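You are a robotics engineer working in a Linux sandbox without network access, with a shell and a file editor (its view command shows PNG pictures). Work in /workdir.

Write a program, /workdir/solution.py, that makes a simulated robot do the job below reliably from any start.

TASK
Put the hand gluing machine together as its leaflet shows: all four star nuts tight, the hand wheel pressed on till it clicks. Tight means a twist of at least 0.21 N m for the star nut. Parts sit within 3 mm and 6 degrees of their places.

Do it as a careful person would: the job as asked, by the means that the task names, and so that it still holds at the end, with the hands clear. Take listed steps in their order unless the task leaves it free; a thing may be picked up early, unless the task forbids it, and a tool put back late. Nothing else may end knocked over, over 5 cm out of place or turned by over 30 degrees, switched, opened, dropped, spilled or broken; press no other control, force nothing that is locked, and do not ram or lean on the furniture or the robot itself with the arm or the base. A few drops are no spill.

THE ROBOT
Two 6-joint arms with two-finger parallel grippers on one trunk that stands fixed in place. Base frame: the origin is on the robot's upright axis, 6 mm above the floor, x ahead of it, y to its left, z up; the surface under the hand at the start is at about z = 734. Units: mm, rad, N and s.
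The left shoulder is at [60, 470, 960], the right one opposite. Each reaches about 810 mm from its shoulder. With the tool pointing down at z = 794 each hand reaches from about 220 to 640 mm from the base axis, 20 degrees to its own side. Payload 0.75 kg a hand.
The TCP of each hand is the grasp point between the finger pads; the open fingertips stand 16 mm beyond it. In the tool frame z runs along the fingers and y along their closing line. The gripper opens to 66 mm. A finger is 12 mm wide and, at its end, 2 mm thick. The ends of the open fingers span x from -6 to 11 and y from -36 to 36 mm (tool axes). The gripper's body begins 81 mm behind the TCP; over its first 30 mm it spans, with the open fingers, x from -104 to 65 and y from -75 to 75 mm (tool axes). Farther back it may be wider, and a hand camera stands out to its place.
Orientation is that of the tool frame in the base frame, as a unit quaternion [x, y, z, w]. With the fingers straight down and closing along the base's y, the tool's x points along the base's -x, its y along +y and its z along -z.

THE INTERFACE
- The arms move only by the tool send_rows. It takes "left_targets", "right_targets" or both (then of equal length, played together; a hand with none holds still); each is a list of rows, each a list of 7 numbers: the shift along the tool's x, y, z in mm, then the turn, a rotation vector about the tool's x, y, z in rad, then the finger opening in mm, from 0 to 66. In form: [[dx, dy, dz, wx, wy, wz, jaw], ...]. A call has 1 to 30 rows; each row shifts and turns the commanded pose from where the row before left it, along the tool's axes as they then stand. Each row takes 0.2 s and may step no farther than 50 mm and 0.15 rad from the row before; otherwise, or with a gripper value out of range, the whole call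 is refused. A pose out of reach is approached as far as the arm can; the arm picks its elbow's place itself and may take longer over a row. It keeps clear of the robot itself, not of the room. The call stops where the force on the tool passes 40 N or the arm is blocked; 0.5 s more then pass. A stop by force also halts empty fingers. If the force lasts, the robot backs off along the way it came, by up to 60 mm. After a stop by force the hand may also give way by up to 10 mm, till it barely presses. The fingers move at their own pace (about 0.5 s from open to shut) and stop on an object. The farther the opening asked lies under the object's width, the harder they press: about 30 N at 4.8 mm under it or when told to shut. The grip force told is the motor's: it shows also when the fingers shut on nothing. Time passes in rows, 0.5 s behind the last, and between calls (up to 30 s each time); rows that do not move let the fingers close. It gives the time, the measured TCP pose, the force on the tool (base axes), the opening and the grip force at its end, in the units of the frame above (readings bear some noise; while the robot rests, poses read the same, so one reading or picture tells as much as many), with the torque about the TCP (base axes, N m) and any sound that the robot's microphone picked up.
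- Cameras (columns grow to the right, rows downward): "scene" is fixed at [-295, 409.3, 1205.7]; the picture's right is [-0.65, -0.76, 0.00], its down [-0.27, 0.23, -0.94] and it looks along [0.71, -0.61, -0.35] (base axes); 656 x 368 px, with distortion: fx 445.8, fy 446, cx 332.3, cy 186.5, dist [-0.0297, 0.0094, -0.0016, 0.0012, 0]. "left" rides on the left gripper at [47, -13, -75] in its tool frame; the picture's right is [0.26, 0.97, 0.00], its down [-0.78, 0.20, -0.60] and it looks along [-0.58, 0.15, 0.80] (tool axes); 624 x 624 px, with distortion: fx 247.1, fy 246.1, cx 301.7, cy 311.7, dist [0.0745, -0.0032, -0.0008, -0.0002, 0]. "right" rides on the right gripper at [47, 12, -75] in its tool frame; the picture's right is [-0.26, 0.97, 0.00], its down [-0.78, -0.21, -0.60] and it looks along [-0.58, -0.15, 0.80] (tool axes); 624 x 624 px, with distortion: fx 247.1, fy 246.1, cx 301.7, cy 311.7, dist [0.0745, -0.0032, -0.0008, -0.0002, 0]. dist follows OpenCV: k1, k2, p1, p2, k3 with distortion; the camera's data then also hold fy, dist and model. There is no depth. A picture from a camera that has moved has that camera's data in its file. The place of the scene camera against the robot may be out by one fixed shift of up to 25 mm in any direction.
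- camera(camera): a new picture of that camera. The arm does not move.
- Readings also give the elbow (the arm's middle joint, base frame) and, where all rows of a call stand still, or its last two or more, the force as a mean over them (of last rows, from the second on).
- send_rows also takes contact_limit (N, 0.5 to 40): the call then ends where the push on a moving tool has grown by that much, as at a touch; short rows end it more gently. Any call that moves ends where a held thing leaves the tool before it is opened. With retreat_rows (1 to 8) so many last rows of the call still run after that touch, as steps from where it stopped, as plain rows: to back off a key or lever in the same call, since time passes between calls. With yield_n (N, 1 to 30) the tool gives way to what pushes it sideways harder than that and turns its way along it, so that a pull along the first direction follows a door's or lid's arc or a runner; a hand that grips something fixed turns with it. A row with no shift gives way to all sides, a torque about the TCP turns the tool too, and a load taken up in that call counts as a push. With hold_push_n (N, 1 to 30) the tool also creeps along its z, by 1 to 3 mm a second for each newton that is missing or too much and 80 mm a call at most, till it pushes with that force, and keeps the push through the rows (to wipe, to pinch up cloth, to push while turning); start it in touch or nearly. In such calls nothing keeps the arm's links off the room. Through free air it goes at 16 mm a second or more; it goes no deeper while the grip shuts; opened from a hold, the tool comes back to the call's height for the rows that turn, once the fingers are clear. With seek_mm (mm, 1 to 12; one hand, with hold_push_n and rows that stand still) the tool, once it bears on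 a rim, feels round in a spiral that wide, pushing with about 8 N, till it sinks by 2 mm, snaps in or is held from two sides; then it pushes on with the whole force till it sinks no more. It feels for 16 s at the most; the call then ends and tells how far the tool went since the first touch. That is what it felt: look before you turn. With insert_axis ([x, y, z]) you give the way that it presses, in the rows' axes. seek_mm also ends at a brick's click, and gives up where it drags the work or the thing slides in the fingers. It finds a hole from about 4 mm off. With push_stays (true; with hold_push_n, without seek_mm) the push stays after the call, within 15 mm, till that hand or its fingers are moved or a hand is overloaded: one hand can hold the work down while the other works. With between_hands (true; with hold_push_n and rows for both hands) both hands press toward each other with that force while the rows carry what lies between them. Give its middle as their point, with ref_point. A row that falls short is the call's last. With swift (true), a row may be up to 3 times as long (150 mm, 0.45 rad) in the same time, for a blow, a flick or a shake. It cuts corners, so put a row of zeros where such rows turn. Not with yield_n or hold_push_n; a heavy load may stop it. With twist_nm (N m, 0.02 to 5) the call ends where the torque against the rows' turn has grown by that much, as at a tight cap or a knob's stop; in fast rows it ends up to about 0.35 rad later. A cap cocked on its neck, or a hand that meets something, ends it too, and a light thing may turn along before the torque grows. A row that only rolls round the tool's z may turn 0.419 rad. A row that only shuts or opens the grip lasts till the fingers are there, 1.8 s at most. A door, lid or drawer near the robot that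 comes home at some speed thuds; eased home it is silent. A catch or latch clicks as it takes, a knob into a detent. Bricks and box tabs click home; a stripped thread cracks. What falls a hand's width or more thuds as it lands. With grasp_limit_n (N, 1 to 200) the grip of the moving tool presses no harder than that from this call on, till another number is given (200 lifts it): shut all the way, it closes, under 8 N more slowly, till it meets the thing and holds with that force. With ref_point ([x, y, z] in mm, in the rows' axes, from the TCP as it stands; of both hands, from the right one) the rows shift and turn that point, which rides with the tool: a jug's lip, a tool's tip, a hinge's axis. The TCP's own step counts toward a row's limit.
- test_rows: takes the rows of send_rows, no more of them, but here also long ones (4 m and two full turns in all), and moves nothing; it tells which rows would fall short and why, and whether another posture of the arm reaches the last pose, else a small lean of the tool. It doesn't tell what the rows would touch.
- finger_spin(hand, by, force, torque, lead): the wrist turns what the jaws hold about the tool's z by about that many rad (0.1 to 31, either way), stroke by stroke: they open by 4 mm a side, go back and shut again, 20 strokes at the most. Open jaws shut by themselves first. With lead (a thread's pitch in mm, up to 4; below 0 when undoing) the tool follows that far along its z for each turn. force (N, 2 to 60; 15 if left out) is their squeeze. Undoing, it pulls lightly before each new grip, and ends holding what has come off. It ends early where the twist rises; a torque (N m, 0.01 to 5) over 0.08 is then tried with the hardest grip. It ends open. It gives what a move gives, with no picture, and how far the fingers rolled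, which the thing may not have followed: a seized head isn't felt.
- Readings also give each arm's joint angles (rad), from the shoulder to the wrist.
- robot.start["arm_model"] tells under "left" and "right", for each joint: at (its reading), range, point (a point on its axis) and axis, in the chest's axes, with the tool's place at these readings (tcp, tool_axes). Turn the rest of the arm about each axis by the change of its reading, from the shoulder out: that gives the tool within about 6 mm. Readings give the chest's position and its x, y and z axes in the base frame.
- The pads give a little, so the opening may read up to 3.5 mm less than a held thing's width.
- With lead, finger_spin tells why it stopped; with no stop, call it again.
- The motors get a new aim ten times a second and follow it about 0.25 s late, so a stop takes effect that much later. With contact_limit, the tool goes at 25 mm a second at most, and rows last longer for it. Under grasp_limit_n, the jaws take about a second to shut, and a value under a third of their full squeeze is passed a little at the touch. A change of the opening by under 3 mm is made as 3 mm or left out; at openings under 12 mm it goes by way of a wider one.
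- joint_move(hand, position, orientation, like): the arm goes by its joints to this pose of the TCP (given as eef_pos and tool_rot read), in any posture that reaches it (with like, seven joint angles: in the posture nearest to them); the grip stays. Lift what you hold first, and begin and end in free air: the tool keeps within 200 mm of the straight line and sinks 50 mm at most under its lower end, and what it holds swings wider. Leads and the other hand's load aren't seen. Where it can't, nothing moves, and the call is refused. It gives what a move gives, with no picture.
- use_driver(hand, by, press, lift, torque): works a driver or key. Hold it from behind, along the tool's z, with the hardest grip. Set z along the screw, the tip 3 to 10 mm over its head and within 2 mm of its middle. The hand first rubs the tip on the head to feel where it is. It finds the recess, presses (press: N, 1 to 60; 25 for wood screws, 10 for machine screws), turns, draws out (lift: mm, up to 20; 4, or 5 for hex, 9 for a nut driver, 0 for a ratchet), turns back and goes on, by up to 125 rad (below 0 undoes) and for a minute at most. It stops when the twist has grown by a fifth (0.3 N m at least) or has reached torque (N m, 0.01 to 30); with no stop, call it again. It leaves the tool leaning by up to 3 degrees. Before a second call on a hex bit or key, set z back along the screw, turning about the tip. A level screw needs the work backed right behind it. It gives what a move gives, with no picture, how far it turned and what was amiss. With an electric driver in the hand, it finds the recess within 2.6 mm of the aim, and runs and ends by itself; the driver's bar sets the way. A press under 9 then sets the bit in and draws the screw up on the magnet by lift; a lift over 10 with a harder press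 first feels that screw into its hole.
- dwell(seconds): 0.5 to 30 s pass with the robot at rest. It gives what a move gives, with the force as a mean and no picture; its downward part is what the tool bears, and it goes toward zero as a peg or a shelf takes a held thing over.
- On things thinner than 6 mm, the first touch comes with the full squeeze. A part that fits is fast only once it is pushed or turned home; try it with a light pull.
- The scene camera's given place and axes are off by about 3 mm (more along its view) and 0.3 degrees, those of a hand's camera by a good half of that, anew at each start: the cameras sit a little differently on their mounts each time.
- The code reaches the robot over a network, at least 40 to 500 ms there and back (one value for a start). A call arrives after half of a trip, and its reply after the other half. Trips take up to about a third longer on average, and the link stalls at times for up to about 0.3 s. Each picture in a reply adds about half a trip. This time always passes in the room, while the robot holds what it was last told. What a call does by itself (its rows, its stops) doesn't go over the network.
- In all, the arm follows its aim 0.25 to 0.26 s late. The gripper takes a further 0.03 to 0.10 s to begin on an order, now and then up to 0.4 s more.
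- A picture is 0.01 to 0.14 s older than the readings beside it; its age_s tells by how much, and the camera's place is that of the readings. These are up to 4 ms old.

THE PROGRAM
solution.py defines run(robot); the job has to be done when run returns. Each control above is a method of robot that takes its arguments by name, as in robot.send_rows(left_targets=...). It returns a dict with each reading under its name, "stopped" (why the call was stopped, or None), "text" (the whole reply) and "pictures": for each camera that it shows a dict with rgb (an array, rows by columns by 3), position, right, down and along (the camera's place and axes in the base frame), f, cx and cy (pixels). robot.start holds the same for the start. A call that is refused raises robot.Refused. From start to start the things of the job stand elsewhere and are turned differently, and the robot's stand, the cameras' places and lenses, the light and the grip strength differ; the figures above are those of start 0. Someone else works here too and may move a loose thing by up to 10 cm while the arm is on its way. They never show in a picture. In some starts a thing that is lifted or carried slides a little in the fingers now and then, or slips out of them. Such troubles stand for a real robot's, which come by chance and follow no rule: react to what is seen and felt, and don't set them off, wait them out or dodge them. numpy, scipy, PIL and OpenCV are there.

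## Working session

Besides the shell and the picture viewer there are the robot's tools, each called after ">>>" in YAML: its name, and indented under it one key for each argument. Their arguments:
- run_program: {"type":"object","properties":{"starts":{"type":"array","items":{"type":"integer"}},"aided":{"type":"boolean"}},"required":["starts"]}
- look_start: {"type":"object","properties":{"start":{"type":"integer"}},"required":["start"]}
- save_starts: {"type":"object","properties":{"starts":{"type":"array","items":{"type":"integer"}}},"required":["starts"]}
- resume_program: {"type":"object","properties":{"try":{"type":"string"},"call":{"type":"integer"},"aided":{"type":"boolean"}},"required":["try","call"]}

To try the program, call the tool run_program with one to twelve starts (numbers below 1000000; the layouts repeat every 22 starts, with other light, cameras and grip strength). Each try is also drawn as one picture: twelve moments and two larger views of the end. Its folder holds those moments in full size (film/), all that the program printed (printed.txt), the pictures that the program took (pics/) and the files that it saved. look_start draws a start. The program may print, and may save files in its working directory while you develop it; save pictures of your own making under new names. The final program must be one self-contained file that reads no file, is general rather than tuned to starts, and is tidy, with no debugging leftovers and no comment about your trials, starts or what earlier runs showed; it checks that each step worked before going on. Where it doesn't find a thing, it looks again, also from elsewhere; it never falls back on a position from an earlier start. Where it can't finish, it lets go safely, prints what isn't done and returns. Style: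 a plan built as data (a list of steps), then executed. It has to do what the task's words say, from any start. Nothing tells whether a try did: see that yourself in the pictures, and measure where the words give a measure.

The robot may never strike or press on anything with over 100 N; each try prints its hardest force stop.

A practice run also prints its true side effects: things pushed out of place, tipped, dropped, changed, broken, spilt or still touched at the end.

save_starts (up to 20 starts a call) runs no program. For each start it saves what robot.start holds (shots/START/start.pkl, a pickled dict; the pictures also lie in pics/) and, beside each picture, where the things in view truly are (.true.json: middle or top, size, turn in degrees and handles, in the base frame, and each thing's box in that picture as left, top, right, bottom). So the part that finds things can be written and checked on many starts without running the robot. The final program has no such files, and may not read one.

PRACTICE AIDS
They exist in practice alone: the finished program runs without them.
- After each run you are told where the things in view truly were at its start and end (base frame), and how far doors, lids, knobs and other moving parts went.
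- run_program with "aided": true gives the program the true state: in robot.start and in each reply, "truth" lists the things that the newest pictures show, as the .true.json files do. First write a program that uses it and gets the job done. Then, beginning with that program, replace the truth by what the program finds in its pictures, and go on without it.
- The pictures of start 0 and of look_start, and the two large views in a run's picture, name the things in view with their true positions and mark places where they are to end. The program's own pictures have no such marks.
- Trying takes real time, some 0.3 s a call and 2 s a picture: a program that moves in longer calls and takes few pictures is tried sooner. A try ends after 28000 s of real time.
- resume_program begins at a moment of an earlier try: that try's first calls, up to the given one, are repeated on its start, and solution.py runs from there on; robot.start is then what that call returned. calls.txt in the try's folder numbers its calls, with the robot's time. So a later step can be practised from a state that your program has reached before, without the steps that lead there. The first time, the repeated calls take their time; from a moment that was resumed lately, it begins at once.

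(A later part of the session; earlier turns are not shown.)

```bash
cd /workdir && wc -l src/*.py && cat src/a_base.py src/b_geom.py src/c_arm.py
```

```text
   222 src/a_base.py
   212 src/b_geom.py
   140 src/c_arm.py
    74 src/d_calib.py
   164 src/e_models.py
   235 src/f_find.py
   380 src/g_plan.py
   281 src/h_work.py
   255 src/i_job.py
  1963 total
"""Puts the hand gluing machine together, step by step as its leaflet shows.

The arms first calibrate themselves on their own pictures.  Every thing is then found and
measured by fitting a model of it to the pictures, and the steps of PLAN are carried out,
each one checked before the next begins.  Units: mm, rad, N, s.
"""
import functools
import itertools
import operator
from dataclasses import dataclass

import cv2
import numpy as np
from scipy.optimize import least_squares
from scipy.spatial import ConvexHull
from scipy.spatial.transform import Rotation

X, Y, Z = np.eye(3)
DEG = np.pi / 180
OPEN = 66.0
FULL_GRIP = 200


LOG = [False]  #DEV
def log(*a):  #DEV
    if LOG[0]: print(*a, flush=True)  #DEV
class Trouble(Exception):
    """Something did not go as planned; the step may be tried again."""


# ---------------------------------------------------------------- poses

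def rot(vector):
    return Rotation.from_rotvec(np.array(vector, float)).as_matrix()


def rotvec(matrix):
    return Rotation.from_matrix(matrix[..., :3, :3].copy()).as_rotvec()


def pose(place=(0, 0, 0), turn=(0, 0, 0)):
    """A 4 x 4 pose from a place and a rotation vector or matrix."""
    turn = np.asarray(turn, float)
    result = np.eye(4)
    result[:3, :3] = turn if turn.ndim == 2 else rot(turn)
    result[:3, 3] = place
    return result


def inv(a):
    return np.linalg.inv(a)


def apply(a, points):
    return np.asarray(points) @ a[:3, :3].T + a[:3, 3]


def norm(v):
    return np.sqrt(np.einsum("...i,...i", v, v))


def unit(v):
    return v / np.maximum(norm(v), 1e-9)[..., None]


def swing(a, b):
    """The shortest turn that takes unit vector a to b."""
    return rot(unit(np.cross(a + [1e-7, 2e-7, 3e-7], b)) * np.arccos(np.clip(a @ b, -1, 1)))


def shifted(a, by):
    return pose(by) @ a


def heading(v):
    return np.arctan2(v[..., 1], v[..., 0])


def wrap(angle):
    return (angle + np.pi) % (2 * np.pi) - np.pi


def between(a, b, share):
    """The pose that share of the way from a to b."""
    return pose(a[:3, 3] + share * (b[:3, 3] - a[:3, 3]), a[:3, :3] @ rot(share * rotvec(inv(a) @ b)))


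def difference(a, b):
    """The shift and the turn that take pose b to pose a, in the axes that both are given in."""
    return np.concatenate([a[..., :3, 3] - b[:3, 3], rotvec(a[..., :3, :3] @ b[:3, :3].T)], -1)


def pointing_down(yaw, pitch=0.0, roll=0.0):
    """Tool axes: fingers down, turned by yaw, then swung forward by pitch and sideways by roll."""
    return rot(yaw * Z) @ rot(-pitch * Y) @ rot(roll * X) @ np.diag([-1.0, 1, -1])


# ---------------------------------------------------------------- kinematics

class Chain:
    """One arm's joints and camera, corrected by the errors that calibration finds."""

    JOINTS = [0, 1, 3, 4, 5, 6]

    def __init__(self, start, name):
        model = start["arm_model"][name]
        points = np.array(model["point"])
        self.sign = np.sign(model["axis"][0][2])
        self.shoulder = points[1] + np.round(start["chest position"])
        self.upper, self.fore = norm(points[3] - points[1]), norm(points[5] - points[3])
        self.hand = norm(model["tcp"] - points[5])
        self.crank = model["at"][3] - np.arccos(unit(points[3] - points[1]) @ unit(points[5] - points[3]))
        self.range = np.array(model["range"])[self.JOINTS]
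        self.mount = inv(read_tool(start, name)) @ read_camera(start["pictures"][name])
        self.correct(np.zeros(18))

    def correct(self, errors):
        """Takes the six joints' offsets, then shift and turn of the camera, then those of the arm's foot."""
        self.errors, self.offset = errors, errors[:6]
        self.camera = shifted(self.mount, errors[6:9]) @ pose(turn=errors[9:12])
        self.foot = pose(self.shoulder + errors[12:15], errors[15:])

    def links(self, q):
        """Elbow, wrist and tool pose for joint readings q (one set or many)."""
        q = (q + self.offset)[..., None]
        waist = self.foot[:3, :3] @ rot(self.sign * q[..., 0, :] * Z)
        elbow = self.foot[:3, 3] + self.upper * (waist @ rot((q[..., 1, :] + self.crank) * Y))[..., 2]
        axes = waist @ rot((q[..., 1, :] + q[..., 2, :]) * Y)
        wrist = elbow + self.fore * axes[..., 2]
        axes = axes @ rot(self.sign * q[..., 3, :] * Z) @ rot(q[..., 4, :] * Y) @ rot(self.sign * q[..., 5, :] * Z)
        tool = np.zeros(axes.shape[:-2] + (4, 4))
        tool[..., :3, :3], tool[..., :3, 3], tool[..., 3, 3] = axes, wrist + self.hand * axes[..., 2], 1
        return elbow, wrist, tool

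    def forward(self, q):
        return self.links(q)[2]

    def slopes(self, q, point):
        """The pose of a point of the tool, and how it shifts and turns with each joint."""
        place, *moved = self.forward(q + 1e-5 * np.eye(7, 6, -1)) @ pose(point)
        return place, difference(np.array(moved), place).T * 1e5

    def inverse(self, tool):
        """Joint readings for tool poses (one or many), and the room left to the nearest limit (rad)."""
        tool = inv(self.foot) @ tool
        reach = tool[..., :3, 3] - self.hand * tool[..., :3, 2]
        cosine = (norm(reach) ** 2 - self.upper ** 2 - self.fore ** 2) / (2 * self.upper * self.fore)
        bend = np.arccos(np.clip(cosine, -1, 1))
        lean = np.arctan2(norm(reach[..., :2]), reach[..., 2])
        lean = lean - np.arctan2(self.fore * np.sin(bend), self.upper + self.fore * np.cos(bend))
        waist = heading(reach)
        arm = rot(waist[..., None] * Z) @ rot((lean + bend)[..., None] * Y)
        w = np.swapaxes(arm, -1, -2) @ tool[..., :3, :3]
        q = np.stack([self.sign * waist, lean - self.crank, bend + self.crank,
                      self.sign * np.arctan2(w[..., 1, 2], w[..., 0, 2]), np.arccos(np.clip(w[..., 2, 2], -1, 1)),
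                      self.sign * np.arctan2(w[..., 2, 1], -w[..., 2, 0])], -1) - self.offset
        room = (np.minimum(q - self.range[:, 0], self.range[:, 1] - q) - [0.08, 0.025, 0.08, 0.08, 0.08, 0.15]).min(-1)
        flexion = q[..., 4] + min(self.offset[4], 0)
        return q, np.min([room, bend - 0.36, flexion - 0.13, 1.75 - abs(q[..., 3]), 1.9 - abs(waist)], axis=0)


def read_tool(reply, name):
    return pose(reply[name + "_eef_pos"], Rotation.from_quat(reply[name + "_tool_rot"]).as_matrix())


# ---------------------------------------------------------------- pictures

def read_camera(data):
    axes = np.column_stack([data["right"], data["down"], data["along"]])
    return pose(data["position"], Rotation.from_matrix(axes).as_matrix())


class Picture:
    """A hand camera's picture, with the posture and the opening at which it was taken."""

    TONES = 20 * np.sqrt(np.arange(256, dtype=np.float32) + 10)

    def __init__(self, data, chain, angles, opening):
        self.rgb = np.ascontiguousarray(data["rgb"])
        self.focal, self.middle = np.array([data["f"], data["fy"]]), np.array([data["cx"], data["cy"]])
        self.dist = np.array(data["dist"], float)
        self.chain, self.angles, self.opening = chain, angles, opening
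        self.place()

    def place(self, correction=np.eye(4)):
        self.tool = correction @ self.chain.forward(self.angles)
        self.pose = self.tool @ self.chain.camera
        self.eye = self.pose[:3, 3]

    def project(self, points):
        """Pixels of points; those far out of view come out at (-99, -99)."""
        local = (points - self.eye) @ self.pose[:3, :3]
        depth = np.maximum(local[..., 2], 1e-3)
        x, y = local[..., 0] / depth, local[..., 1] / depth
        k1, k2, p1, p2 = self.dist[:4]
        r = x * x + y * y
        gain = 1 + r * (k1 + r * k2)
        pixels = np.stack([x * gain + 2 * p1 * x * y + p2 * (r + 2 * x * x),
                           y * gain + 2 * p2 * x * y + p1 * (r + 2 * y * y)], -1) * self.focal + self.middle
        return np.where((r < 4)[..., None], pixels, -99)

    def inside(self, pixels, border=3):
        return ((pixels > border) & (pixels < np.array(self.rgb.shape[1::-1]) - 1 - border)).all(-1)

    def gradients(self, pixels):
        """Colour gradients along columns and rows at an array of pixels, with dark tones stretched."""
        low = np.clip(pixels[:, [0, -1]].min((0, 1)) - 4, 0, np.array(self.rgb.shape[1::-1]) - 8).astype(int)
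        high = np.maximum(pixels[:, [0, -1]].max((0, 1)) + 6, low + 8).astype(int)
        tones = cv2.GaussianBlur(cv2.LUT(self.rgb[low[1]:high[1], low[0]:high[0]], self.TONES), (0, 0), 0.6)
        return [sample(cv2.Scharr(tones, -1, dx, 1 - dx, scale=1 / 32), pixels - low) for dx in (1, 0)]

    def rays(self, pixels):
        """Unit directions of pixels in the camera's own axes."""
        matrix = np.array([[self.focal[0], 0, self.middle[0]], [0, self.focal[1], self.middle[1]], [0, 0, 1]])
        flat = cv2.undistortPointsIter(np.array(pixels, float).reshape(-1, 1, 2), matrix, self.dist,
                                       None, None, (cv2.TERM_CRITERIA_COUNT, 30, 0))[:, 0]
        return unit(np.column_stack([flat, np.ones(len(flat))]))


def sample(image, pixels):
    """The image's values at a two-dimensional array of pixels."""
    return cv2.remap(image, pixels.astype(np.float32), None, cv2.INTER_LINEAR)
from a_base import *
# ---------------------------------------------------------------- shapes

class Shape:
    """A union of convex solids, each given by its corners, with round holes (middle, normal, radius)."""

    def __init__(self, solids, holes=(), step=2.0):
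        self.solids, self.corners = solids, np.vstack(solids)
        self.low, self.high = self.corners.min(0), self.corners.max(0)
        self.middle = (self.low + self.high) / 2
        self.radius = norm(self.corners - self.middle).max()
        hulls = [ConvexHull(solid) for solid in solids]
        faces = [np.unique(hull.equations.round(4), axis=0) for hull in hulls]
        self.faces = np.vstack(faces)
        self.first = np.cumsum([0] + [len(f) for f in faces[:-1]])
        edges = np.concatenate([self.hull_edges(hull, step) for hull in hulls])
        point, _, one, other = edges.transpose(1, 0, 2)
        free = (self.distance(point + 0.3 * one - 0.1 * other) > 0) & (self.distance(point + 0.3 * other - 0.1 * one) > 0)
        self.edges = np.concatenate([edges[free]] + [self.hole_edges(*hole) for hole in holes])
        self.cloud = thinned(np.vstack([self.corners, point]), 4.0)

    @staticmethod
    def hull_edges(hull, step):
        """Samples along a solid's edges: point, direction, and the normals of the two faces that meet."""
        found = []
        for i, k in itertools.product(range(len(hull.simplices)), range(3)):
            one, other = hull.equations[[i, hull.neighbors[i, k]], :3]
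            if hull.neighbors[i, k] > i and one @ other < 0.995:
                a, b = hull.points[np.delete(hull.simplices[i], k)]
                count = max(1, int(norm(b - a) / step))
                found += [(a + (b - a) * (n + 0.5) / count, unit(b - a), one, other) for n in range(count)]
        return np.array(found)

    @staticmethod
    def hole_edges(middle, normal, radius):
        spokes = rot(np.outer(np.arange(24) * 15 * DEG, normal)) @ X
        return np.array([(middle + radius * s, np.cross(normal, s), normal, normal) for s in spokes])

    def distance(self, points):
        """How far points lie outside the shape, at the least; negative inside."""
        heights = points @ self.faces[:, :3].T + self.faces[:, 3]
        return np.maximum.reduceat(heights, self.first, axis=-1).min(-1)

    def hides(self, eye, points):
        """Whether the shape stands between the eye and each of the points."""
        at_eye = self.faces[:, :3] @ eye + self.faces[:, 3]
        rate = (points - eye) @ self.faces[:, :3].T + 1e-9
        cross = -at_eye / rate
        enter = np.maximum.reduceat(np.where(rate < 0, cross, 0), self.first, axis=1)
        leave = np.minimum.reduceat(np.where(rate > 0, cross, 1), self.first, axis=1)
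        return (enter < leave).any(1)

    def outline(self, eye):
        """The edges that show from the eye: points, directions, outward directions, and which are contours."""
        point, along, one, other = self.edges.transpose(1, 0, 2)
        view = unit(eye - point)
        front, back = (view * one).sum(1), (view * other).sum(1)
        fold = (one * other).sum(1)
        contour = front * back < 0
        keep = contour | ((np.minimum(front, back) > 0.12) & ((fold < 0.6) | (fold > 0.999)))
        return point[keep], along[keep], unit(one + other)[keep], contour[keep]


def thinned(points, cell):
    return points[np.unique(np.floor(points / cell), axis=0, return_index=True)[1]]


def box(x, y, z):
    """Corners of a box; each side is a pair of bounds or a half width."""
    return np.array(list(itertools.product(*[(-v, v) if np.isscalar(v) else v for v in (x, y, z)])), float)


def turned(profile, x=0.0, y=0.0, sides=20):
    """Corners of an upright round solid from (height, radius) pairs."""
    angles = np.arange(sides) * 2 * np.pi / sides
    return np.array([(x + r * np.cos(a), y + r * np.sin(a), z) for z, r in profile for a in angles])


def along_y(profile, sides=24):
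    return turned(profile, sides=sides)[:, [0, 2, 1]]


def stacked(*levels):
    """Corners of a solid from rectangles (x bounds, y bounds, height)."""
    return np.vstack([box(x, y, (z,)) for x, y, z in levels])


def mirrored(solid, axes):
    """The solid and its mirror images across the named axes."""
    return [solid * [sx, sy, 1] for sx in ((1, -1) if "x" in axes else (1,)) for sy in ((1, -1) if "y" in axes else (1,))]


def lobes(count, inner, outer, low, high):
    """The solids of a star-shaped knob."""
    half = np.pi / count
    lobe = np.array([(r * np.cos(a), r * np.sin(a), z) for z in (low, high)
                     for a, r in ((0, -1), (-half, inner), (-half / 5, outer), (half / 5, outer), (half, inner))])
    return [lobe @ rot(2 * half * k * Z).T for k in range(count)]


def finger_solids(opening):
    finger = stacked(((-0.5, 9.5), (0, 2), 16), ((-21, 23), (5, 26), -35), ((-28, 29), (7, 29), -52), (20, (7, 30), -78))
    return mirrored(finger + opening / 2 * Y, "y")


BODY = [np.vstack([box(16, 75, (-97, -76)), box((-38, 22), 20, (-97, -84))]), box((-38, 17), 17, (-133, -96)),
        stacked(((-104, -92), 24, -96), ((-116, -37), 24, -117), ((-78, -37), 24, -137)),
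        stacked(((47,), 26, -69), ((47, 65), 26, -78), ((20, 55), 26, -92))]
WRIST = [box((-36, 12), 26, (-168, -133)), box((-20, 15), 27, (-212, -168))]
FOREARM = [box(20, 30, (-440, -195))]


@functools.cache
def hand_shape(opening, with_body=True):
    return Shape(finger_solids(opening) + (BODY if with_body else []), step=8.0)


# ---------------------------------------------------------------- fitting models to pictures

def in_sight(picture, points, screens):
    """Which points show in the picture, behind neither its own fingers nor a (shape, pose) of screens."""
    seen = picture.inside(picture.project(points))
    for shape, place in [(hand_shape(round(picture.opening - 2.5), False), picture.tool), *screens]:
        local, eye = apply(inv(place), points), apply(inv(place), picture.eye)
        near = seen & (norm(np.cross(unit(local - eye), shape.middle - eye)) < shape.radius)
        if near.any():
            seen[near] = ~shape.hides(eye, local[near])
    return seen


def free_view(picture, margin):
    """A mask of the pixels that lie at least `margin` pixels from the hand's own fingers."""
    mask = np.ones(picture.rgb.shape[:2], np.uint8)
    mask[-35:] = 0
    for finger in finger_solids(picture.opening):
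        points = np.concatenate([np.linspace(a, b, 12) for a, b in itertools.combinations(finger, 2)])
        pixels = picture.project(apply(picture.tool, points))
        cv2.fillConvexPoly(mask, cv2.convexHull(pixels[pixels[:, 0] != -99].astype(np.int32)), 0)
    return cv2.erode(mask, np.ones((2 * margin + 1, 2 * margin + 1)))


def edge_matches(picture, shape, place, screens, reach):
    """Looks across each edge of the placed shape for edges in the picture, up to `reach` mm away.

    Returns for each edge sample how its pixel moves across the edge with a shift and a turn of
    the shape, pixels per mm, and the offsets and strengths of the picture's edges beside it.
    """
    point, along, outward, _ = shape.outline(apply(inv(place), picture.eye))
    seen = in_sight(picture, apply(place, point + 0.6 * outward), [(shape, place), *screens])
    point, along = point[seen], along[seen]
    if len(point) < 8:
        return None
    pixel = picture.project(apply(place, point))
    moves = np.stack([picture.project(apply(place, point + 0.1 * axis)) - pixel for axis in (X, Y, Z)], -1) * 10
    tangent = np.einsum("nij,nj->ni", moves, along)
    scale = np.sqrt((moves ** 2).sum((1, 2)) / 2)
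    weight = np.minimum(norm(tangent) / scale, 1)
    tangent = unit(tangent)
    normal = tangent[:, ::-1] * [1, -1]
    slope = np.einsum("ni,nij->nj", normal, moves)
    span = min(reach * np.median(scale) + 2, 25)
    steps = np.arange(-span, span + 0.1, 0.5)
    strip = pixel[:, None] + steps[:, None] * normal[:, None]
    gx, gy = picture.gradients(strip)
    across = norm(gx * normal[:, :1, None] + gy * normal[:, 1:, None])
    aside = norm(gx * tangent[:, :1, None] + gy * tangent[:, 1:, None])
    before, here, after = across[:, :-2], across[:, 1:-1], across[:, 2:]
    peak = (here > before) & (here >= after) & (here > 1.5 * aside[:, 1:-1]) & picture.inside(strip[:, 1:-1])
    offset = steps[1:-1] + 0.25 * (after - before) / np.maximum(2 * here - before - after, 1e-6)
    strength = peak * here ** 2 / (here ** 2 + 25)
    best = np.argsort(-strength, axis=1)[:, :6]
    return (np.hstack([slope, np.cross(point - shape.middle, slope)]), scale, weight,
            np.take_along_axis(offset * peak, best, 1), np.take_along_axis(strength, best, 1))


def moved_by(shape, place, change):
    """The pose after a shift and a turn about the shape's middle, in the shape's own axes."""
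    return place @ pose(shape.middle + change[:3], change[3:]) @ pose(-shape.middle)


def fit(shape, place, pictures, slack, axes=None, screens=(), reach=3.0, prior=None):
    """Fits a shape's pose to the edges in the pictures; returns it with a score from 0 to 1.

    `slack` tells how far the pose may well lie from `prior`, as shifts and turns in `axes`.
    """
    prior = place if prior is None else prior
    axes = pose(apply(prior, shape.middle)) if axes is None else axes

    def strain(candidate):
        error = inv(axes) @ candidate @ inv(prior) @ axes
        return np.r_[error[:3, 3], rotvec(error)] / slack

    score = 0.0
    for span in (reach, max(reach / 3, 1.0), 0.8):
        matches = [m for m in (edge_matches(p, shape, place, screens, span) for p in pictures) if m]
        if not matches:
            return place, 0.0
        slopes, scale, weight, offset, strength = (np.concatenate(m) for m in zip(*matches))
        pull = strain(place)
        spring = np.column_stack([strain(moved_by(shape, place, 1e-4 * e)) - pull for e in np.eye(6)]) * 1e4
        change = np.zeros(6)
        for share in np.geomspace(0.7, 0.15, 10):
            width = np.maximum(share * span * scale, 0.7)[:, None]
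            belief = strength * np.exp(-0.5 * ((offset - (slopes @ change)[:, None]) / width) ** 2)
            aim = (belief * offset).sum(1) / (belief.sum(1) + 1e-9)
            trust = weight * belief.sum(1) / (belief.sum(1) + 0.5) / np.maximum(width[:, 0], 1.2) ** 2
            change = np.linalg.solve((slopes.T * trust) @ slopes + spring.T @ spring,
                                     slopes.T @ (trust * aim) - spring.T @ pull)
        miss = (offset - (slopes @ change)[:, None]) / np.maximum(0.5 * scale, 0.9)[:, None]
        score = weight @ (strength * np.exp(-0.5 * miss ** 2)).max(1) / (weight.sum() + 3)
        place = moved_by(shape, place, change)
    return place, score
from b_geom import *
# ---------------------------------------------------------------- moving an arm

class Stopped(Trouble):
    """The robot ended a move early."""


class Arm:
    """Moves one arm along joint paths, leading each joint by what sag and friction make it trail."""

    def __init__(self, robot, name):
        self.robot, self.name = robot, name
        self.nominal, self.chain = Chain(robot.start, name), Chain(robot.start, name)
        self.aim, self.adrift = read_tool(robot.start, name), False
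        self.opening, self.sounds = OPEN, ""
        self.bias, self.way = np.zeros(6), np.zeros(6)
        self.read(robot.start)
        self.goal = self.angles

    def read(self, reply):
        self.reply = reply
        rough = np.array(reply[self.name + "_joint angles"])[Chain.JOINTS]
        tool, slopes = self.nominal.slopes(rough, np.zeros(3))
        weights = np.array([20, 20, 20, 1700, 1700, 1700])
        error = difference(read_tool(reply, self.name), tool) * weights
        self.angles = rough + np.linalg.lstsq(np.vstack([slopes * weights[:, None], 1700 * np.eye(6)]), np.r_[error, np.zeros(6)])[0]
        self.tool = self.chain.forward(self.angles)
        self.width = reply[self.name + "_grip_width"]
        self.sounds += str(reply.get("heard") or "")
        self.heard = [l for l in reply["text"].split("\n") if not l.startswith(("t:", "left_", "right_", "chest", "left joints", "right joints"))] or ""  #DEV

    def picture(self):
        data = self.robot.camera(camera=self.name)["pictures"][self.name]
        angles = self.nominal.inverse(read_camera(data) @ inv(self.chain.mount))[0]
        return Picture(data, self.chain, angles, self.width)

    def lead(self, q):
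        """How far the command has to lie ahead of posture q, given the ways that the joints last moved."""
        reach = norm((self.nominal.links(q)[1] - self.nominal.shoulder)[:2])
        sag = np.array([0, reach / 25 - 2.5, 1, 4, 2, -3])
        play = np.array([0.6, 3.5 + reach / 32, 6.5, 1.2, 1, 0.8])
        return 1e-3 * (self.way * play - sag)

    def regain_aim(self):
        """In free air, makes the commanded pose known again after a stop."""
        if self.adrift:
            self.read(self.robot.joint_move(hand=self.name, position=self.aim[:3, 3].tolist(),
                                            orientation=Rotation.from_matrix(self.aim[:3, :3]).as_quat().tolist(),
                                            like=list(self.reply[self.name + "_joint angles"])))
            self.goal, self.adrift = self.angles, False

    def send(self, aims, rest=0, **options):
        """Sends the rows that take the commanded pose through the aims, and `rest` still ones."""
        poses = [self.aim]
        for aim in aims:
            last = poses[-1]
            change = abs(difference(inv(last) @ aim, np.eye(4)))
            rolls_only = change[:5].max() < 1e-6
            count = int(max(norm(change[:3]) / 48, norm(change[3:]) / (0.41 if rolls_only else 0.145))) + 1
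            poses += [between(last, aim, (n + 1) / count) for n in range(count)]
        poses += poses[-1:] * rest
        rows = [[*difference(inv(a) @ b, np.eye(4)).round(7).tolist(), float(self.opening)] for a, b in zip(poses, poses[1:])]
        for first in range(0, len(rows), 30):
            self.read(self.robot.send_rows(**{self.name + "_targets": rows[first:first + 30]}, **options))
            if self.reply["stopped"]:
                self.aim, self.goal, self.adrift = read_tool(self.reply, self.name), self.angles, True
                log("   STOP", self.reply["stopped"], self.reply[self.name + "_force"], self.width, self.tool[:3, 3])  #DEV
                raise Stopped(f"the {self.name} arm was stopped: {self.reply['stopped']}")
        self.aim = poses[-1]

    def follow(self, path, free=True, rest=0, **options):
        """Goes through postures, a row each.  In free air it learns how far the joints end up off them."""
        aims = []
        for goal in path:
            self.way = np.clip(self.way + (goal - self.goal) / 6e-4, -1, 1)
            self.goal = goal
            aims.append(goal + self.lead(goal))
        aims = self.nominal.forward(np.clip(aims, *self.nominal.range.T))
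        aims[:, :3, :3], aims[:, :3, 3] = rot(-self.bias[3:]) @ aims[:, :3, :3], aims[:, :3, 3] - self.bias[:3]
        self.send(aims, rest, **options)
        log("      >", len(path), self.miss() * [1, 1, 1, 1e3, 1e3, 1e3], "F", np.array(self.reply[self.name + "_force"]), "w", self.width, self.heard)  #DEV
        if free:
            self.learn()

    def miss(self):
        return difference(*self.nominal.forward(np.array([self.angles, self.goal])))

    def learn(self):
        """Takes the present miss as one that later moves are to make up for."""
        limit = np.repeat([10, 0.04], 3)
        self.bias, self.goal = np.clip(self.bias + self.miss(), -limit, limit), self.angles

    def paced(self, postures, speed):
        """Rows along a chain of postures, easing in and out, at about `speed` mm a row at most."""
        postures = np.array(postures)
        tools = self.chain.forward(postures)
        turns = np.maximum(norm(rotvec(inv(tools[:-1]) @ tools[1:])), 0.7 * abs(np.diff(postures, axis=0)).max(1))
        lengths = np.r_[0, np.cumsum(np.maximum(norm(np.diff(tools[:, :3, 3], axis=0)), 280 * turns) + 1e-6)]
        count = int(lengths[-1] / speed + min(lengths[-1] / 6, 2)) + 1
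        rates = np.minimum(np.minimum(np.arange(count), np.arange(count)[::-1]) + 1, 3)
        marks = np.cumsum(rates) / rates.sum() * lengths[-1]
        return np.column_stack([np.interp(marks, lengths, column) for column in postures.T])

    def line(self, target, speed=15, **options):
        """Moves the tool straight to a pose."""
        start = self.chain.forward(self.goal)
        postures = self.chain.inverse(np.array([between(start, target, share) for share in np.linspace(0, 1, 8)]))[0]
        self.follow(self.paced(postures, speed), **options)

    def settle(self, target, point, tolerance, tries=6):
        """Nudges the joints till a point of the tool is where the target pose has it, within (x, y, z) mm.

        The shoulder and the elbow, which stick, are left alone where the other joints will do.
        """
        weights = 1 / np.r_[tolerance, [0.012 + 0.012 * min(tolerance)] * 3]
        for _ in range(tries):
            place, slopes = self.chain.slopes(self.angles, point)
            error = difference(target @ pose(point), place) * weights
            log("    settle", error / weights * [1, 1, 1, 1e3, 1e3, 1e3])  #DEV
            if norm(error[:3]) < 1 and norm(error[3:]) < 1.5:
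                break
            options = []
            for held in ([], [1], [2], [1, 2]):
                used = slopes * weights[:, None]
                used[:, held] = 0
                step = np.linalg.solve(used.T @ used + 400 * np.eye(6), used.T @ error)
                options.append((norm(used @ step - error) ** 2 + (step * self.way < 0)[1:3] @ [0.4, 0.2] - 0.03 * len(held), step))
            self.follow([self.angles + min(options, key=operator.itemgetter(0))[1]])

    def open(self, opening):
        self.opening = min(opening, OPEN)
        self.send([], 2)

    def shut(self, force=FULL_GRIP):
        """Shuts the fingers.  A thing that gives way in them can end the first call."""
        self.opening = 0
        try:
            self.send([], 2, grasp_limit_n=force)
        except Stopped:
            self.send([], 2)
```

```bash
cd /workdir && cat src/d_calib.py src/e_models.py
```

```text
from c_arm import *
# ---------------------------------------------------------------- calibration

def features(picture):
    """Rays and descriptors of the picture's distinct spots, away from the hand's own fingers."""
    finder = cv2.SIFT_create(1800, contrastThreshold=0.012, enable_precise_upscale=True)
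    spots, looks = finder.detectAndCompute(cv2.cvtColor(picture.rgb, cv2.COLOR_RGB2GRAY), free_view(picture, 22))
    if len(spots) < 2:
        return np.zeros((0, 3)), np.zeros((0, 128), np.float32)
    return picture.rays([spot.pt for spot in spots]), np.sqrt(looks / looks.sum(1, keepdims=True))


def matched(pictures, found, tolerance):
    """Pairs of rays that show the same spot: the two pictures' numbers and the two rays."""
    numbers, rays = [], []
    for i, j in itertools.combinations(range(len(pictures)), 2):
        a, b = (found[k][0] @ pictures[k].pose[:3, :3].T for k in (i, j))
        base = pictures[j].eye - pictures[i].eye
        if norm(base) < 50 or min(len(a), len(b)) < 2:
            continue
        alike = found[i][1] @ found[j][1].T
        alike *= abs(unit(np.cross(base, a)).astype(np.float32) @ b.T.astype(np.float32)) < max(tolerance, 0.1)
        rows, best = np.arange(len(a)), alike.argmax(1)
        first = alike[rows, best]
        mutual = first >= alike.max(0)[best]
        alike[rows, best] = 0
        good = mutual & (first > 0.85) & (1 - first < 0.5 * (1 - alike.max(1)))
        good &= (abs((unit(np.cross(base, a)) * b[best]).sum(1)) < tolerance) & ((a - b[best]) @ unit(base) > 0.03)
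        if good.sum() >= 8:
            numbers += [(i, j)] * good.sum()
            rays.append(np.stack([found[i][0][good], found[j][0][best[good]]], 1))
    if not rays:
        raise Trouble("the pictures have nothing in common")
    return np.array(numbers), np.concatenate(rays)


def calibrate(chains, pictures):
    """Finds the joints' offsets and the cameras' true seats, so that all pictures agree with each other.

    Returns the spots that the pictures have in common, as points in the room.
    """
    usual = np.tile([0.008] * 3 + [0.045] * 3 + [2.5] * 3 + [0.003] * 3 + [2.5] * 3 + [0.005] * 3, len(chains))
    found = [features(picture) for picture in pictures]

    def sight_lines(x):
        for chain, errors in zip(chains, (x * usual).reshape(len(chains), -1)):
            chain.correct(errors)
        for picture in pictures:
            picture.place()
        poses = np.array([picture.pose for picture in pictures])[numbers]
        a, b = np.einsum("nkij,nkj->kni", poses[..., :3, :3], rays)
        return poses[:, 0, :3, 3], poses[:, 1, :3, 3] - poses[:, 0, :3, 3], a, b

    def misses(x):
        _, base, a, b = sight_lines(x)
        return 250 * (np.cross(base, a) * b).sum(1) / np.hypot(norm(np.cross(base, a)), norm(np.cross(base, b)))

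    x = np.concatenate([chain.errors for chain in chains]) / usual
    for tolerance, widths in ((0.2, np.geomspace(15, 0.7, 14)), (0.015, np.geomspace(1.5, 0.5, 12))):
        numbers, rays = matched(pictures, found, tolerance)
        _, pair, counts = np.unique(numbers, axis=0, return_inverse=True, return_counts=True)
        for width in widths:
            miss = misses(x)
            slopes = np.column_stack([misses(x + 1e-3 * e) - miss for e in np.eye(len(x))]) * 1e3
            trust = 1 / (1 + counts[pair] / 80) / (1 + (miss / width) ** 2 / 4) ** 2 / width ** 2
            x = x - np.linalg.solve((slopes.T * trust) @ slopes + np.eye(len(x)), slopes.T @ (trust * miss) + x)
        miss = misses(x)
    if (abs(miss) < 0.5).mean() < 0.5:
        raise Trouble("the arms could not be calibrated")
    eye, base, a, b = sight_lines(x)
    across = np.cross(a, b)
    depth = (np.cross(base, b) * across).sum(1) / (across ** 2).sum(1)
    calibrate.info = len(miss), np.median(abs(miss)), np.bincount(numbers[abs(miss) < 1].ravel())  #DEV
    return (eye + depth[:, None] * a)[(abs(miss) < 0.6) & (norm(across) > 0.15)]
from d_calib import *
# ---------------------------------------------------------------- the machine and its parts
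# In each model x runs from the machine's front to its back, y along the rollers and z up.

def frame_shape():
    def pin(x, y):
        return turned([(71, 3.9), (81, 3.9), (84, 2.5)], x, y, 12)

    post = stacked(((13.5, 50.1), (77.05, 90.85), 9.6), ((13.5, 40.6), (77.05, 90.85), 138.1),
                   ((17.2, 40.6), (78.95, 88.95), 142.2))
    fourfold = [post, turned([(141, 3.7), (165.3, 3.7), (166.3, 2.9)], 29, 84, 12), box((30.6, 36.7), (50.2, 62), (9, 19))]
    twofold = [box(14, (77.05, 90.85), (9, 25.8)), box((-67.5, -40.6), (38.4, 51.4), (9, 72.1)), pin(-54, 45),
               box((40.5, 67.6), (21.6, 34.4), (9, 72.1)), pin(54, 28)]
    return Shape([box(79, 109, (0, 10.6))] + [s for solid in fourfold for s in mirrored(solid, "xy")]
                 + [s for solid in twofold for s in mirrored(solid, "y")], step=3.0)


def block_shape():
    def horn(x, y):
        return stacked(((3.5, x), y, 28.3), ((6.4, x), y, 31.4), ((6.4, x), y, 38.2), ((7.9, x), y, 41))

    flange = (7.65, 11.4)
    return Shape([box(12.9, 8.1, (0.5, 28.4))] + mirrored(box(17.7, flange, (0.5, 28.4)), "y")
                 + mirrored(horn(17.7, flange), "xy") + mirrored(horn(12.9, 8.1), "x"))


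def roller_solids(end):
    return [along_y([(-63.7, 20), (63.7, 20)]), along_y([(-72, 4.9), (-69.3, 8), (69.3, 8), (72, 4.9)]),
            along_y([(-end, 3.9), (1.5 - end, 4.9), (97.8, 4.9)])]


def comb_shape():
    teeth = [np.vstack([box((-34,), (y - 1.3, y + 1.3), (0, 3.8)), box((-23.1,), (y - 4, y + 4), (0, 3.8))])
             for y in np.arange(-60, 61, 8)]
    return Shape([box((-23.2, 23), 64, (0, 3.8)), box((8.5, 19.6), 15.6, (1, 17.7))] + teeth,
                 [(np.array([0, y, 3.8]), Z, 4.3) for y in (-28, 28)])


@dataclass(eq=False)
class Kind:
    """A sort of part: its looks, its symmetry, how it is supplied and where it can be pinched."""

    name: str
    count: int
    shape: Shape
    colour: list
    pinches: list       # each a point between the pads, the closing line, the width there and a handicap
    folds: int = 1      # it fits in this many ways round its z
    rolls: int = 1      # and in this many round its y
    raised: float = 0   # height of its origin over the bench, as supplied
    holder: tuple = ()  # the solids of what it is supplied on
    proof: float = 0.5  # the score of a fit that proves it is there
    grip: float = FULL_GRIP

    def turns(self):
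        """The turns after which it fits just as well."""
        return np.array([pose(turn=2 * np.pi * k / self.folds * Z) @ pose(turn=2 * np.pi * n / self.rolls * Y)
                         for k in range(self.folds) for n in range(self.rolls)])

    def rests(self):
        """The different poses in which it lies firmly on a level top, the most upright one first."""
        faces = ConvexHull(self.shape.corners).equations
        centre = np.average([s.mean(0) for s in self.shape.solids], 0, [ConvexHull(s).volume for s in self.shape.solids])
        heights, found = -(faces[:, :3] @ centre + faces[:, 3]), []
        for face, height in zip(faces, heights):
            rest = pose(-face[3] * Z, swing(-face[:3], Z))
            plumbs = centre + height * (face[:3] + 0.12 * np.vstack([rest[:2, :3], -rest[:2, :3]]))
            firm = (plumbs @ faces[:, :3].T + faces[:, 3]).max() < 0.01
            if firm and all((self.turns[:, :3, :3] @ rest[2, :3] @ other[2, :3]).max() < 0.99 for other in found):
                found.append(rest)
        return sorted(found, key=lambda rest: -self.uprightness(rest))

    def uprightness(self, place):
        return (place @ self.turns)[:, 2, 2].max()


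def pinches(axes, width, xs=(0,), ys=(0,), zs=(0,), handicap=0.0):
    """Pinches on a grid of points; the farther from the first of them, the less they are liked."""
    points = np.array(list(itertools.product(xs, ys, zs)), float)
    return [(point, axis, width, handicap + 0.04 * norm(point - points[0])) for axis in axes for point in points]


GREEN, YELLOW, RED, GREY = [0], [1], [2], [3]
ASIDE, FINELY = (sorted(range(-30, 31, step), key=abs) for step in (10, 5))
CRADLE = tuple(mirrored(box(38, (76, 92), (-27, 4)), "y"))
BATTENS = (box(30, 45, (-12, 0)),)
PLATFORM = box((-150, 180), 610, (772, 835))
LEAFLET_WIDTH, LEAFLET_HEIGHT = 420, 275

FRAME = frame_shape()
TROUGH = Kind("trough", 1, Shape(mirrored(box((27.4, 29.8), 69.7, (0, 35.7)), "x")
                                 + mirrored(box(29.8, (67.3, 69.7), (0, 35.7)), "y") + [box(29, 69, (0, 2))]),
              GREY, pinches([X], 59.6, ys=FINELY, zs=[31]) + pinches([X], 2.6, [28.5], FINELY, (28, 30), 0.5)
              + pinches([Y], 2.6, (0, -10, 10), [68.5], [27], 6), folds=2)
COMB = Kind("stripper comb", 1, comb_shape(), GREY,
            pinches([X], 11, [14], (0, -8, 8), (12, 14.5)) + pinches([Y], 31.2, [14], zs=(12, 14.5), handicap=1),
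            raised=12, holder=BATTENS)
RUBBER = Kind("rubber roller", 1, Shape(roller_solids(97.8)), RED, pinches([X], 40, ys=ASIDE),
              folds=2, rolls=24, raised=27, holder=CRADLE)
PLATE = Kind("feed plate", 1, Shape([box((-23, 34), 63.9, (0, 4.1))] + mirrored(box((-23, 22), (59.4, 63.9), (4, 17.7)), "y"),
                                    [(np.array([0, y, 4.1]), Z, 4.3) for y in (-45, 45)]),
             RED, pinches([Y], 4.5, (0, -8, -16), [-61.6], [12]) + pinches([Y], 4.5, (0, -8, -16), [61.6], [12]),
             raised=12, holder=BATTENS)
STEEL = Kind("steel roller", 1, Shape(roller_solids(123.7) + [along_y([(-97, 4.9), (-99.7, 8), (-102.8, 8)])]),
             GREY, pinches([X], 40, ys=FINELY), rolls=24, raised=27, holder=CRADLE, proof=0.48)
BAR = Kind("bridge bar", 2, Shape([np.vstack([box(42.9, 7, (0, 9.6)), box(38.9, 11, (0, 9.6))])],
                                  [(np.array([x, 0, 9.6]), Z, 4.6) for x in (-29, 29)]),
           GREEN, pinches([Y], 22, ASIDE, zs=(6.5, 8)), folds=2, proof=0.58)
SPRING = Kind("rubber spring", 2, Shape([turned([(0.5, 8.95), (15.3, 8.95)], sides=24)], [(15 * Z, Z, 4.45)]),
              YELLOW, pinches([X], 18, zs=(9, 12)), folds=24, grip=9)
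BLOCK = Kind("bearing block", 4, block_shape(), YELLOW,
             pinches([Y], 22.8, (0, -9, 9), zs=(23, 14)) + pinches([X], 35.4, ys=(0, -6, 6), zs=(22, 32), handicap=1),
             folds=2, proof=0.42)
WHEEL = Kind("hand wheel", 1, Shape([s[:, [0, 2, 1]] for s in lobes(12, 23.8, 27.7, -7, 7)] + [along_y([(0, 12), (15, 12)])],
                                    [(-7 * Y, -Y, 5.4), (15 * Y, Y, 5.4)]),
             GREY + YELLOW, pinches([X], 55.4), rolls=12, raised=34, holder=(box(34, 15, (-34, -15)),), proof=0.37)
PAD = Kind("pressure pad", 2, Shape([box(12.9, 8.1, (0, 17.6)), turned([(17, 4.1), (24, 4.1), (27, 2.6)], sides=12)]
                                    + mirrored(box(17.7, (7.65, 11.4), (0, 17.6)), "y")),
           GREY, pinches([Y], 22.8, (0, -9, 9), zs=(9, 13)) + pinches([X], 35.4, ys=(-8, 8), zs=[11], handicap=1),
           folds=2)
NUT = Kind("star nut", 4, Shape(lobes(7, 13, 14.9, 6.4, 18) + [turned([(0, 8.4), (7, 8.4)])], [(18 * Z, Z, 4.15)]),
           GREY, pinches([X], 29, zs=(10, 14)), folds=7, proof=0.55)
KINDS = [TROUGH, COMB, RUBBER, PLATE, STEEL, BAR, SPRING, BLOCK, WHEEL, PAD, NUT]


@dataclass
class Step:
    """One part to be fitted.  Places are in the axes of the machine's frame."""

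    where: str
    kind: Kind
    seat: tuple
    entry: float        # how far from its seat the part first meets what guides it
    start: float        # how far from its seat the straight way in begins
    slide: float = 0    # how far it may slide home by itself, where the hand cannot follow
    aside: float = 0    # its shift along x while it passes the rollers
    play: float = 2.6   # how far off its seat it may end
    shuts_in: bool = False  # from this step on the machine is in the way of parts behind it
    way: tuple = (0, 0, 1)
    action: str = "lower"

    @property
    def drops(self):
        return np.unique(np.linspace(0, self.slide, 2 + round(self.slide / 13)))


SIDES = (("left", 84), ("right", -84))
PLAN = [
    *[Step(f"low in the {side} slot", BLOCK, (0, y, 25.2), 117, 152, slide=60) for side, y in SIDES],
    Step("between its locators", TROUGH, (0, 0, 11.4), 8, 88, slide=4, play=1.4),
    Step("in the lower blocks", STEEL, (0, 0, 58.7), 13, 125, slide=6),
    *[Step(f"high in the {side} slot", BLOCK, (0, y, 66.2), 76, 111, slide=20) for side, y in SIDES],
    Step("in the upper blocks", RUBBER, (0, 0, 99.7), 13, 84, slide=6, shuts_in=True),
    *[Step(f"in the {side} slot", PAD, (0, y, 107), 35, 70, slide=14) for side, y in SIDES],
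    *[Step(f"on the {side} pad", SPRING, (0, y, 125), 9, 52, slide=3) for side, y in SIDES],
    *[Step(f"on the {side} studs", BAR, (0, y, 142), 24.5, 40, slide=6) for side, y in SIDES],
    *[Step(f"tight on the {end} {side} stud", NUT, (x, y, 152), 14.5, 34, action="screw")
      for side, y in SIDES for end, x in (("rear", 29), ("front", -29))],
    Step("on the rear pins", COMB, (54, 0, 72), 12, 65, slide=7, aside=5),
    Step("on the front pins", PLATE, (-54, 0, 72), 12, 65, slide=4, aside=-5),
    Step("clicked onto the shaft", WHEEL, (0, -117, 58.7), 22, 35, way=(0, -1, 0), action="press"),
]
```

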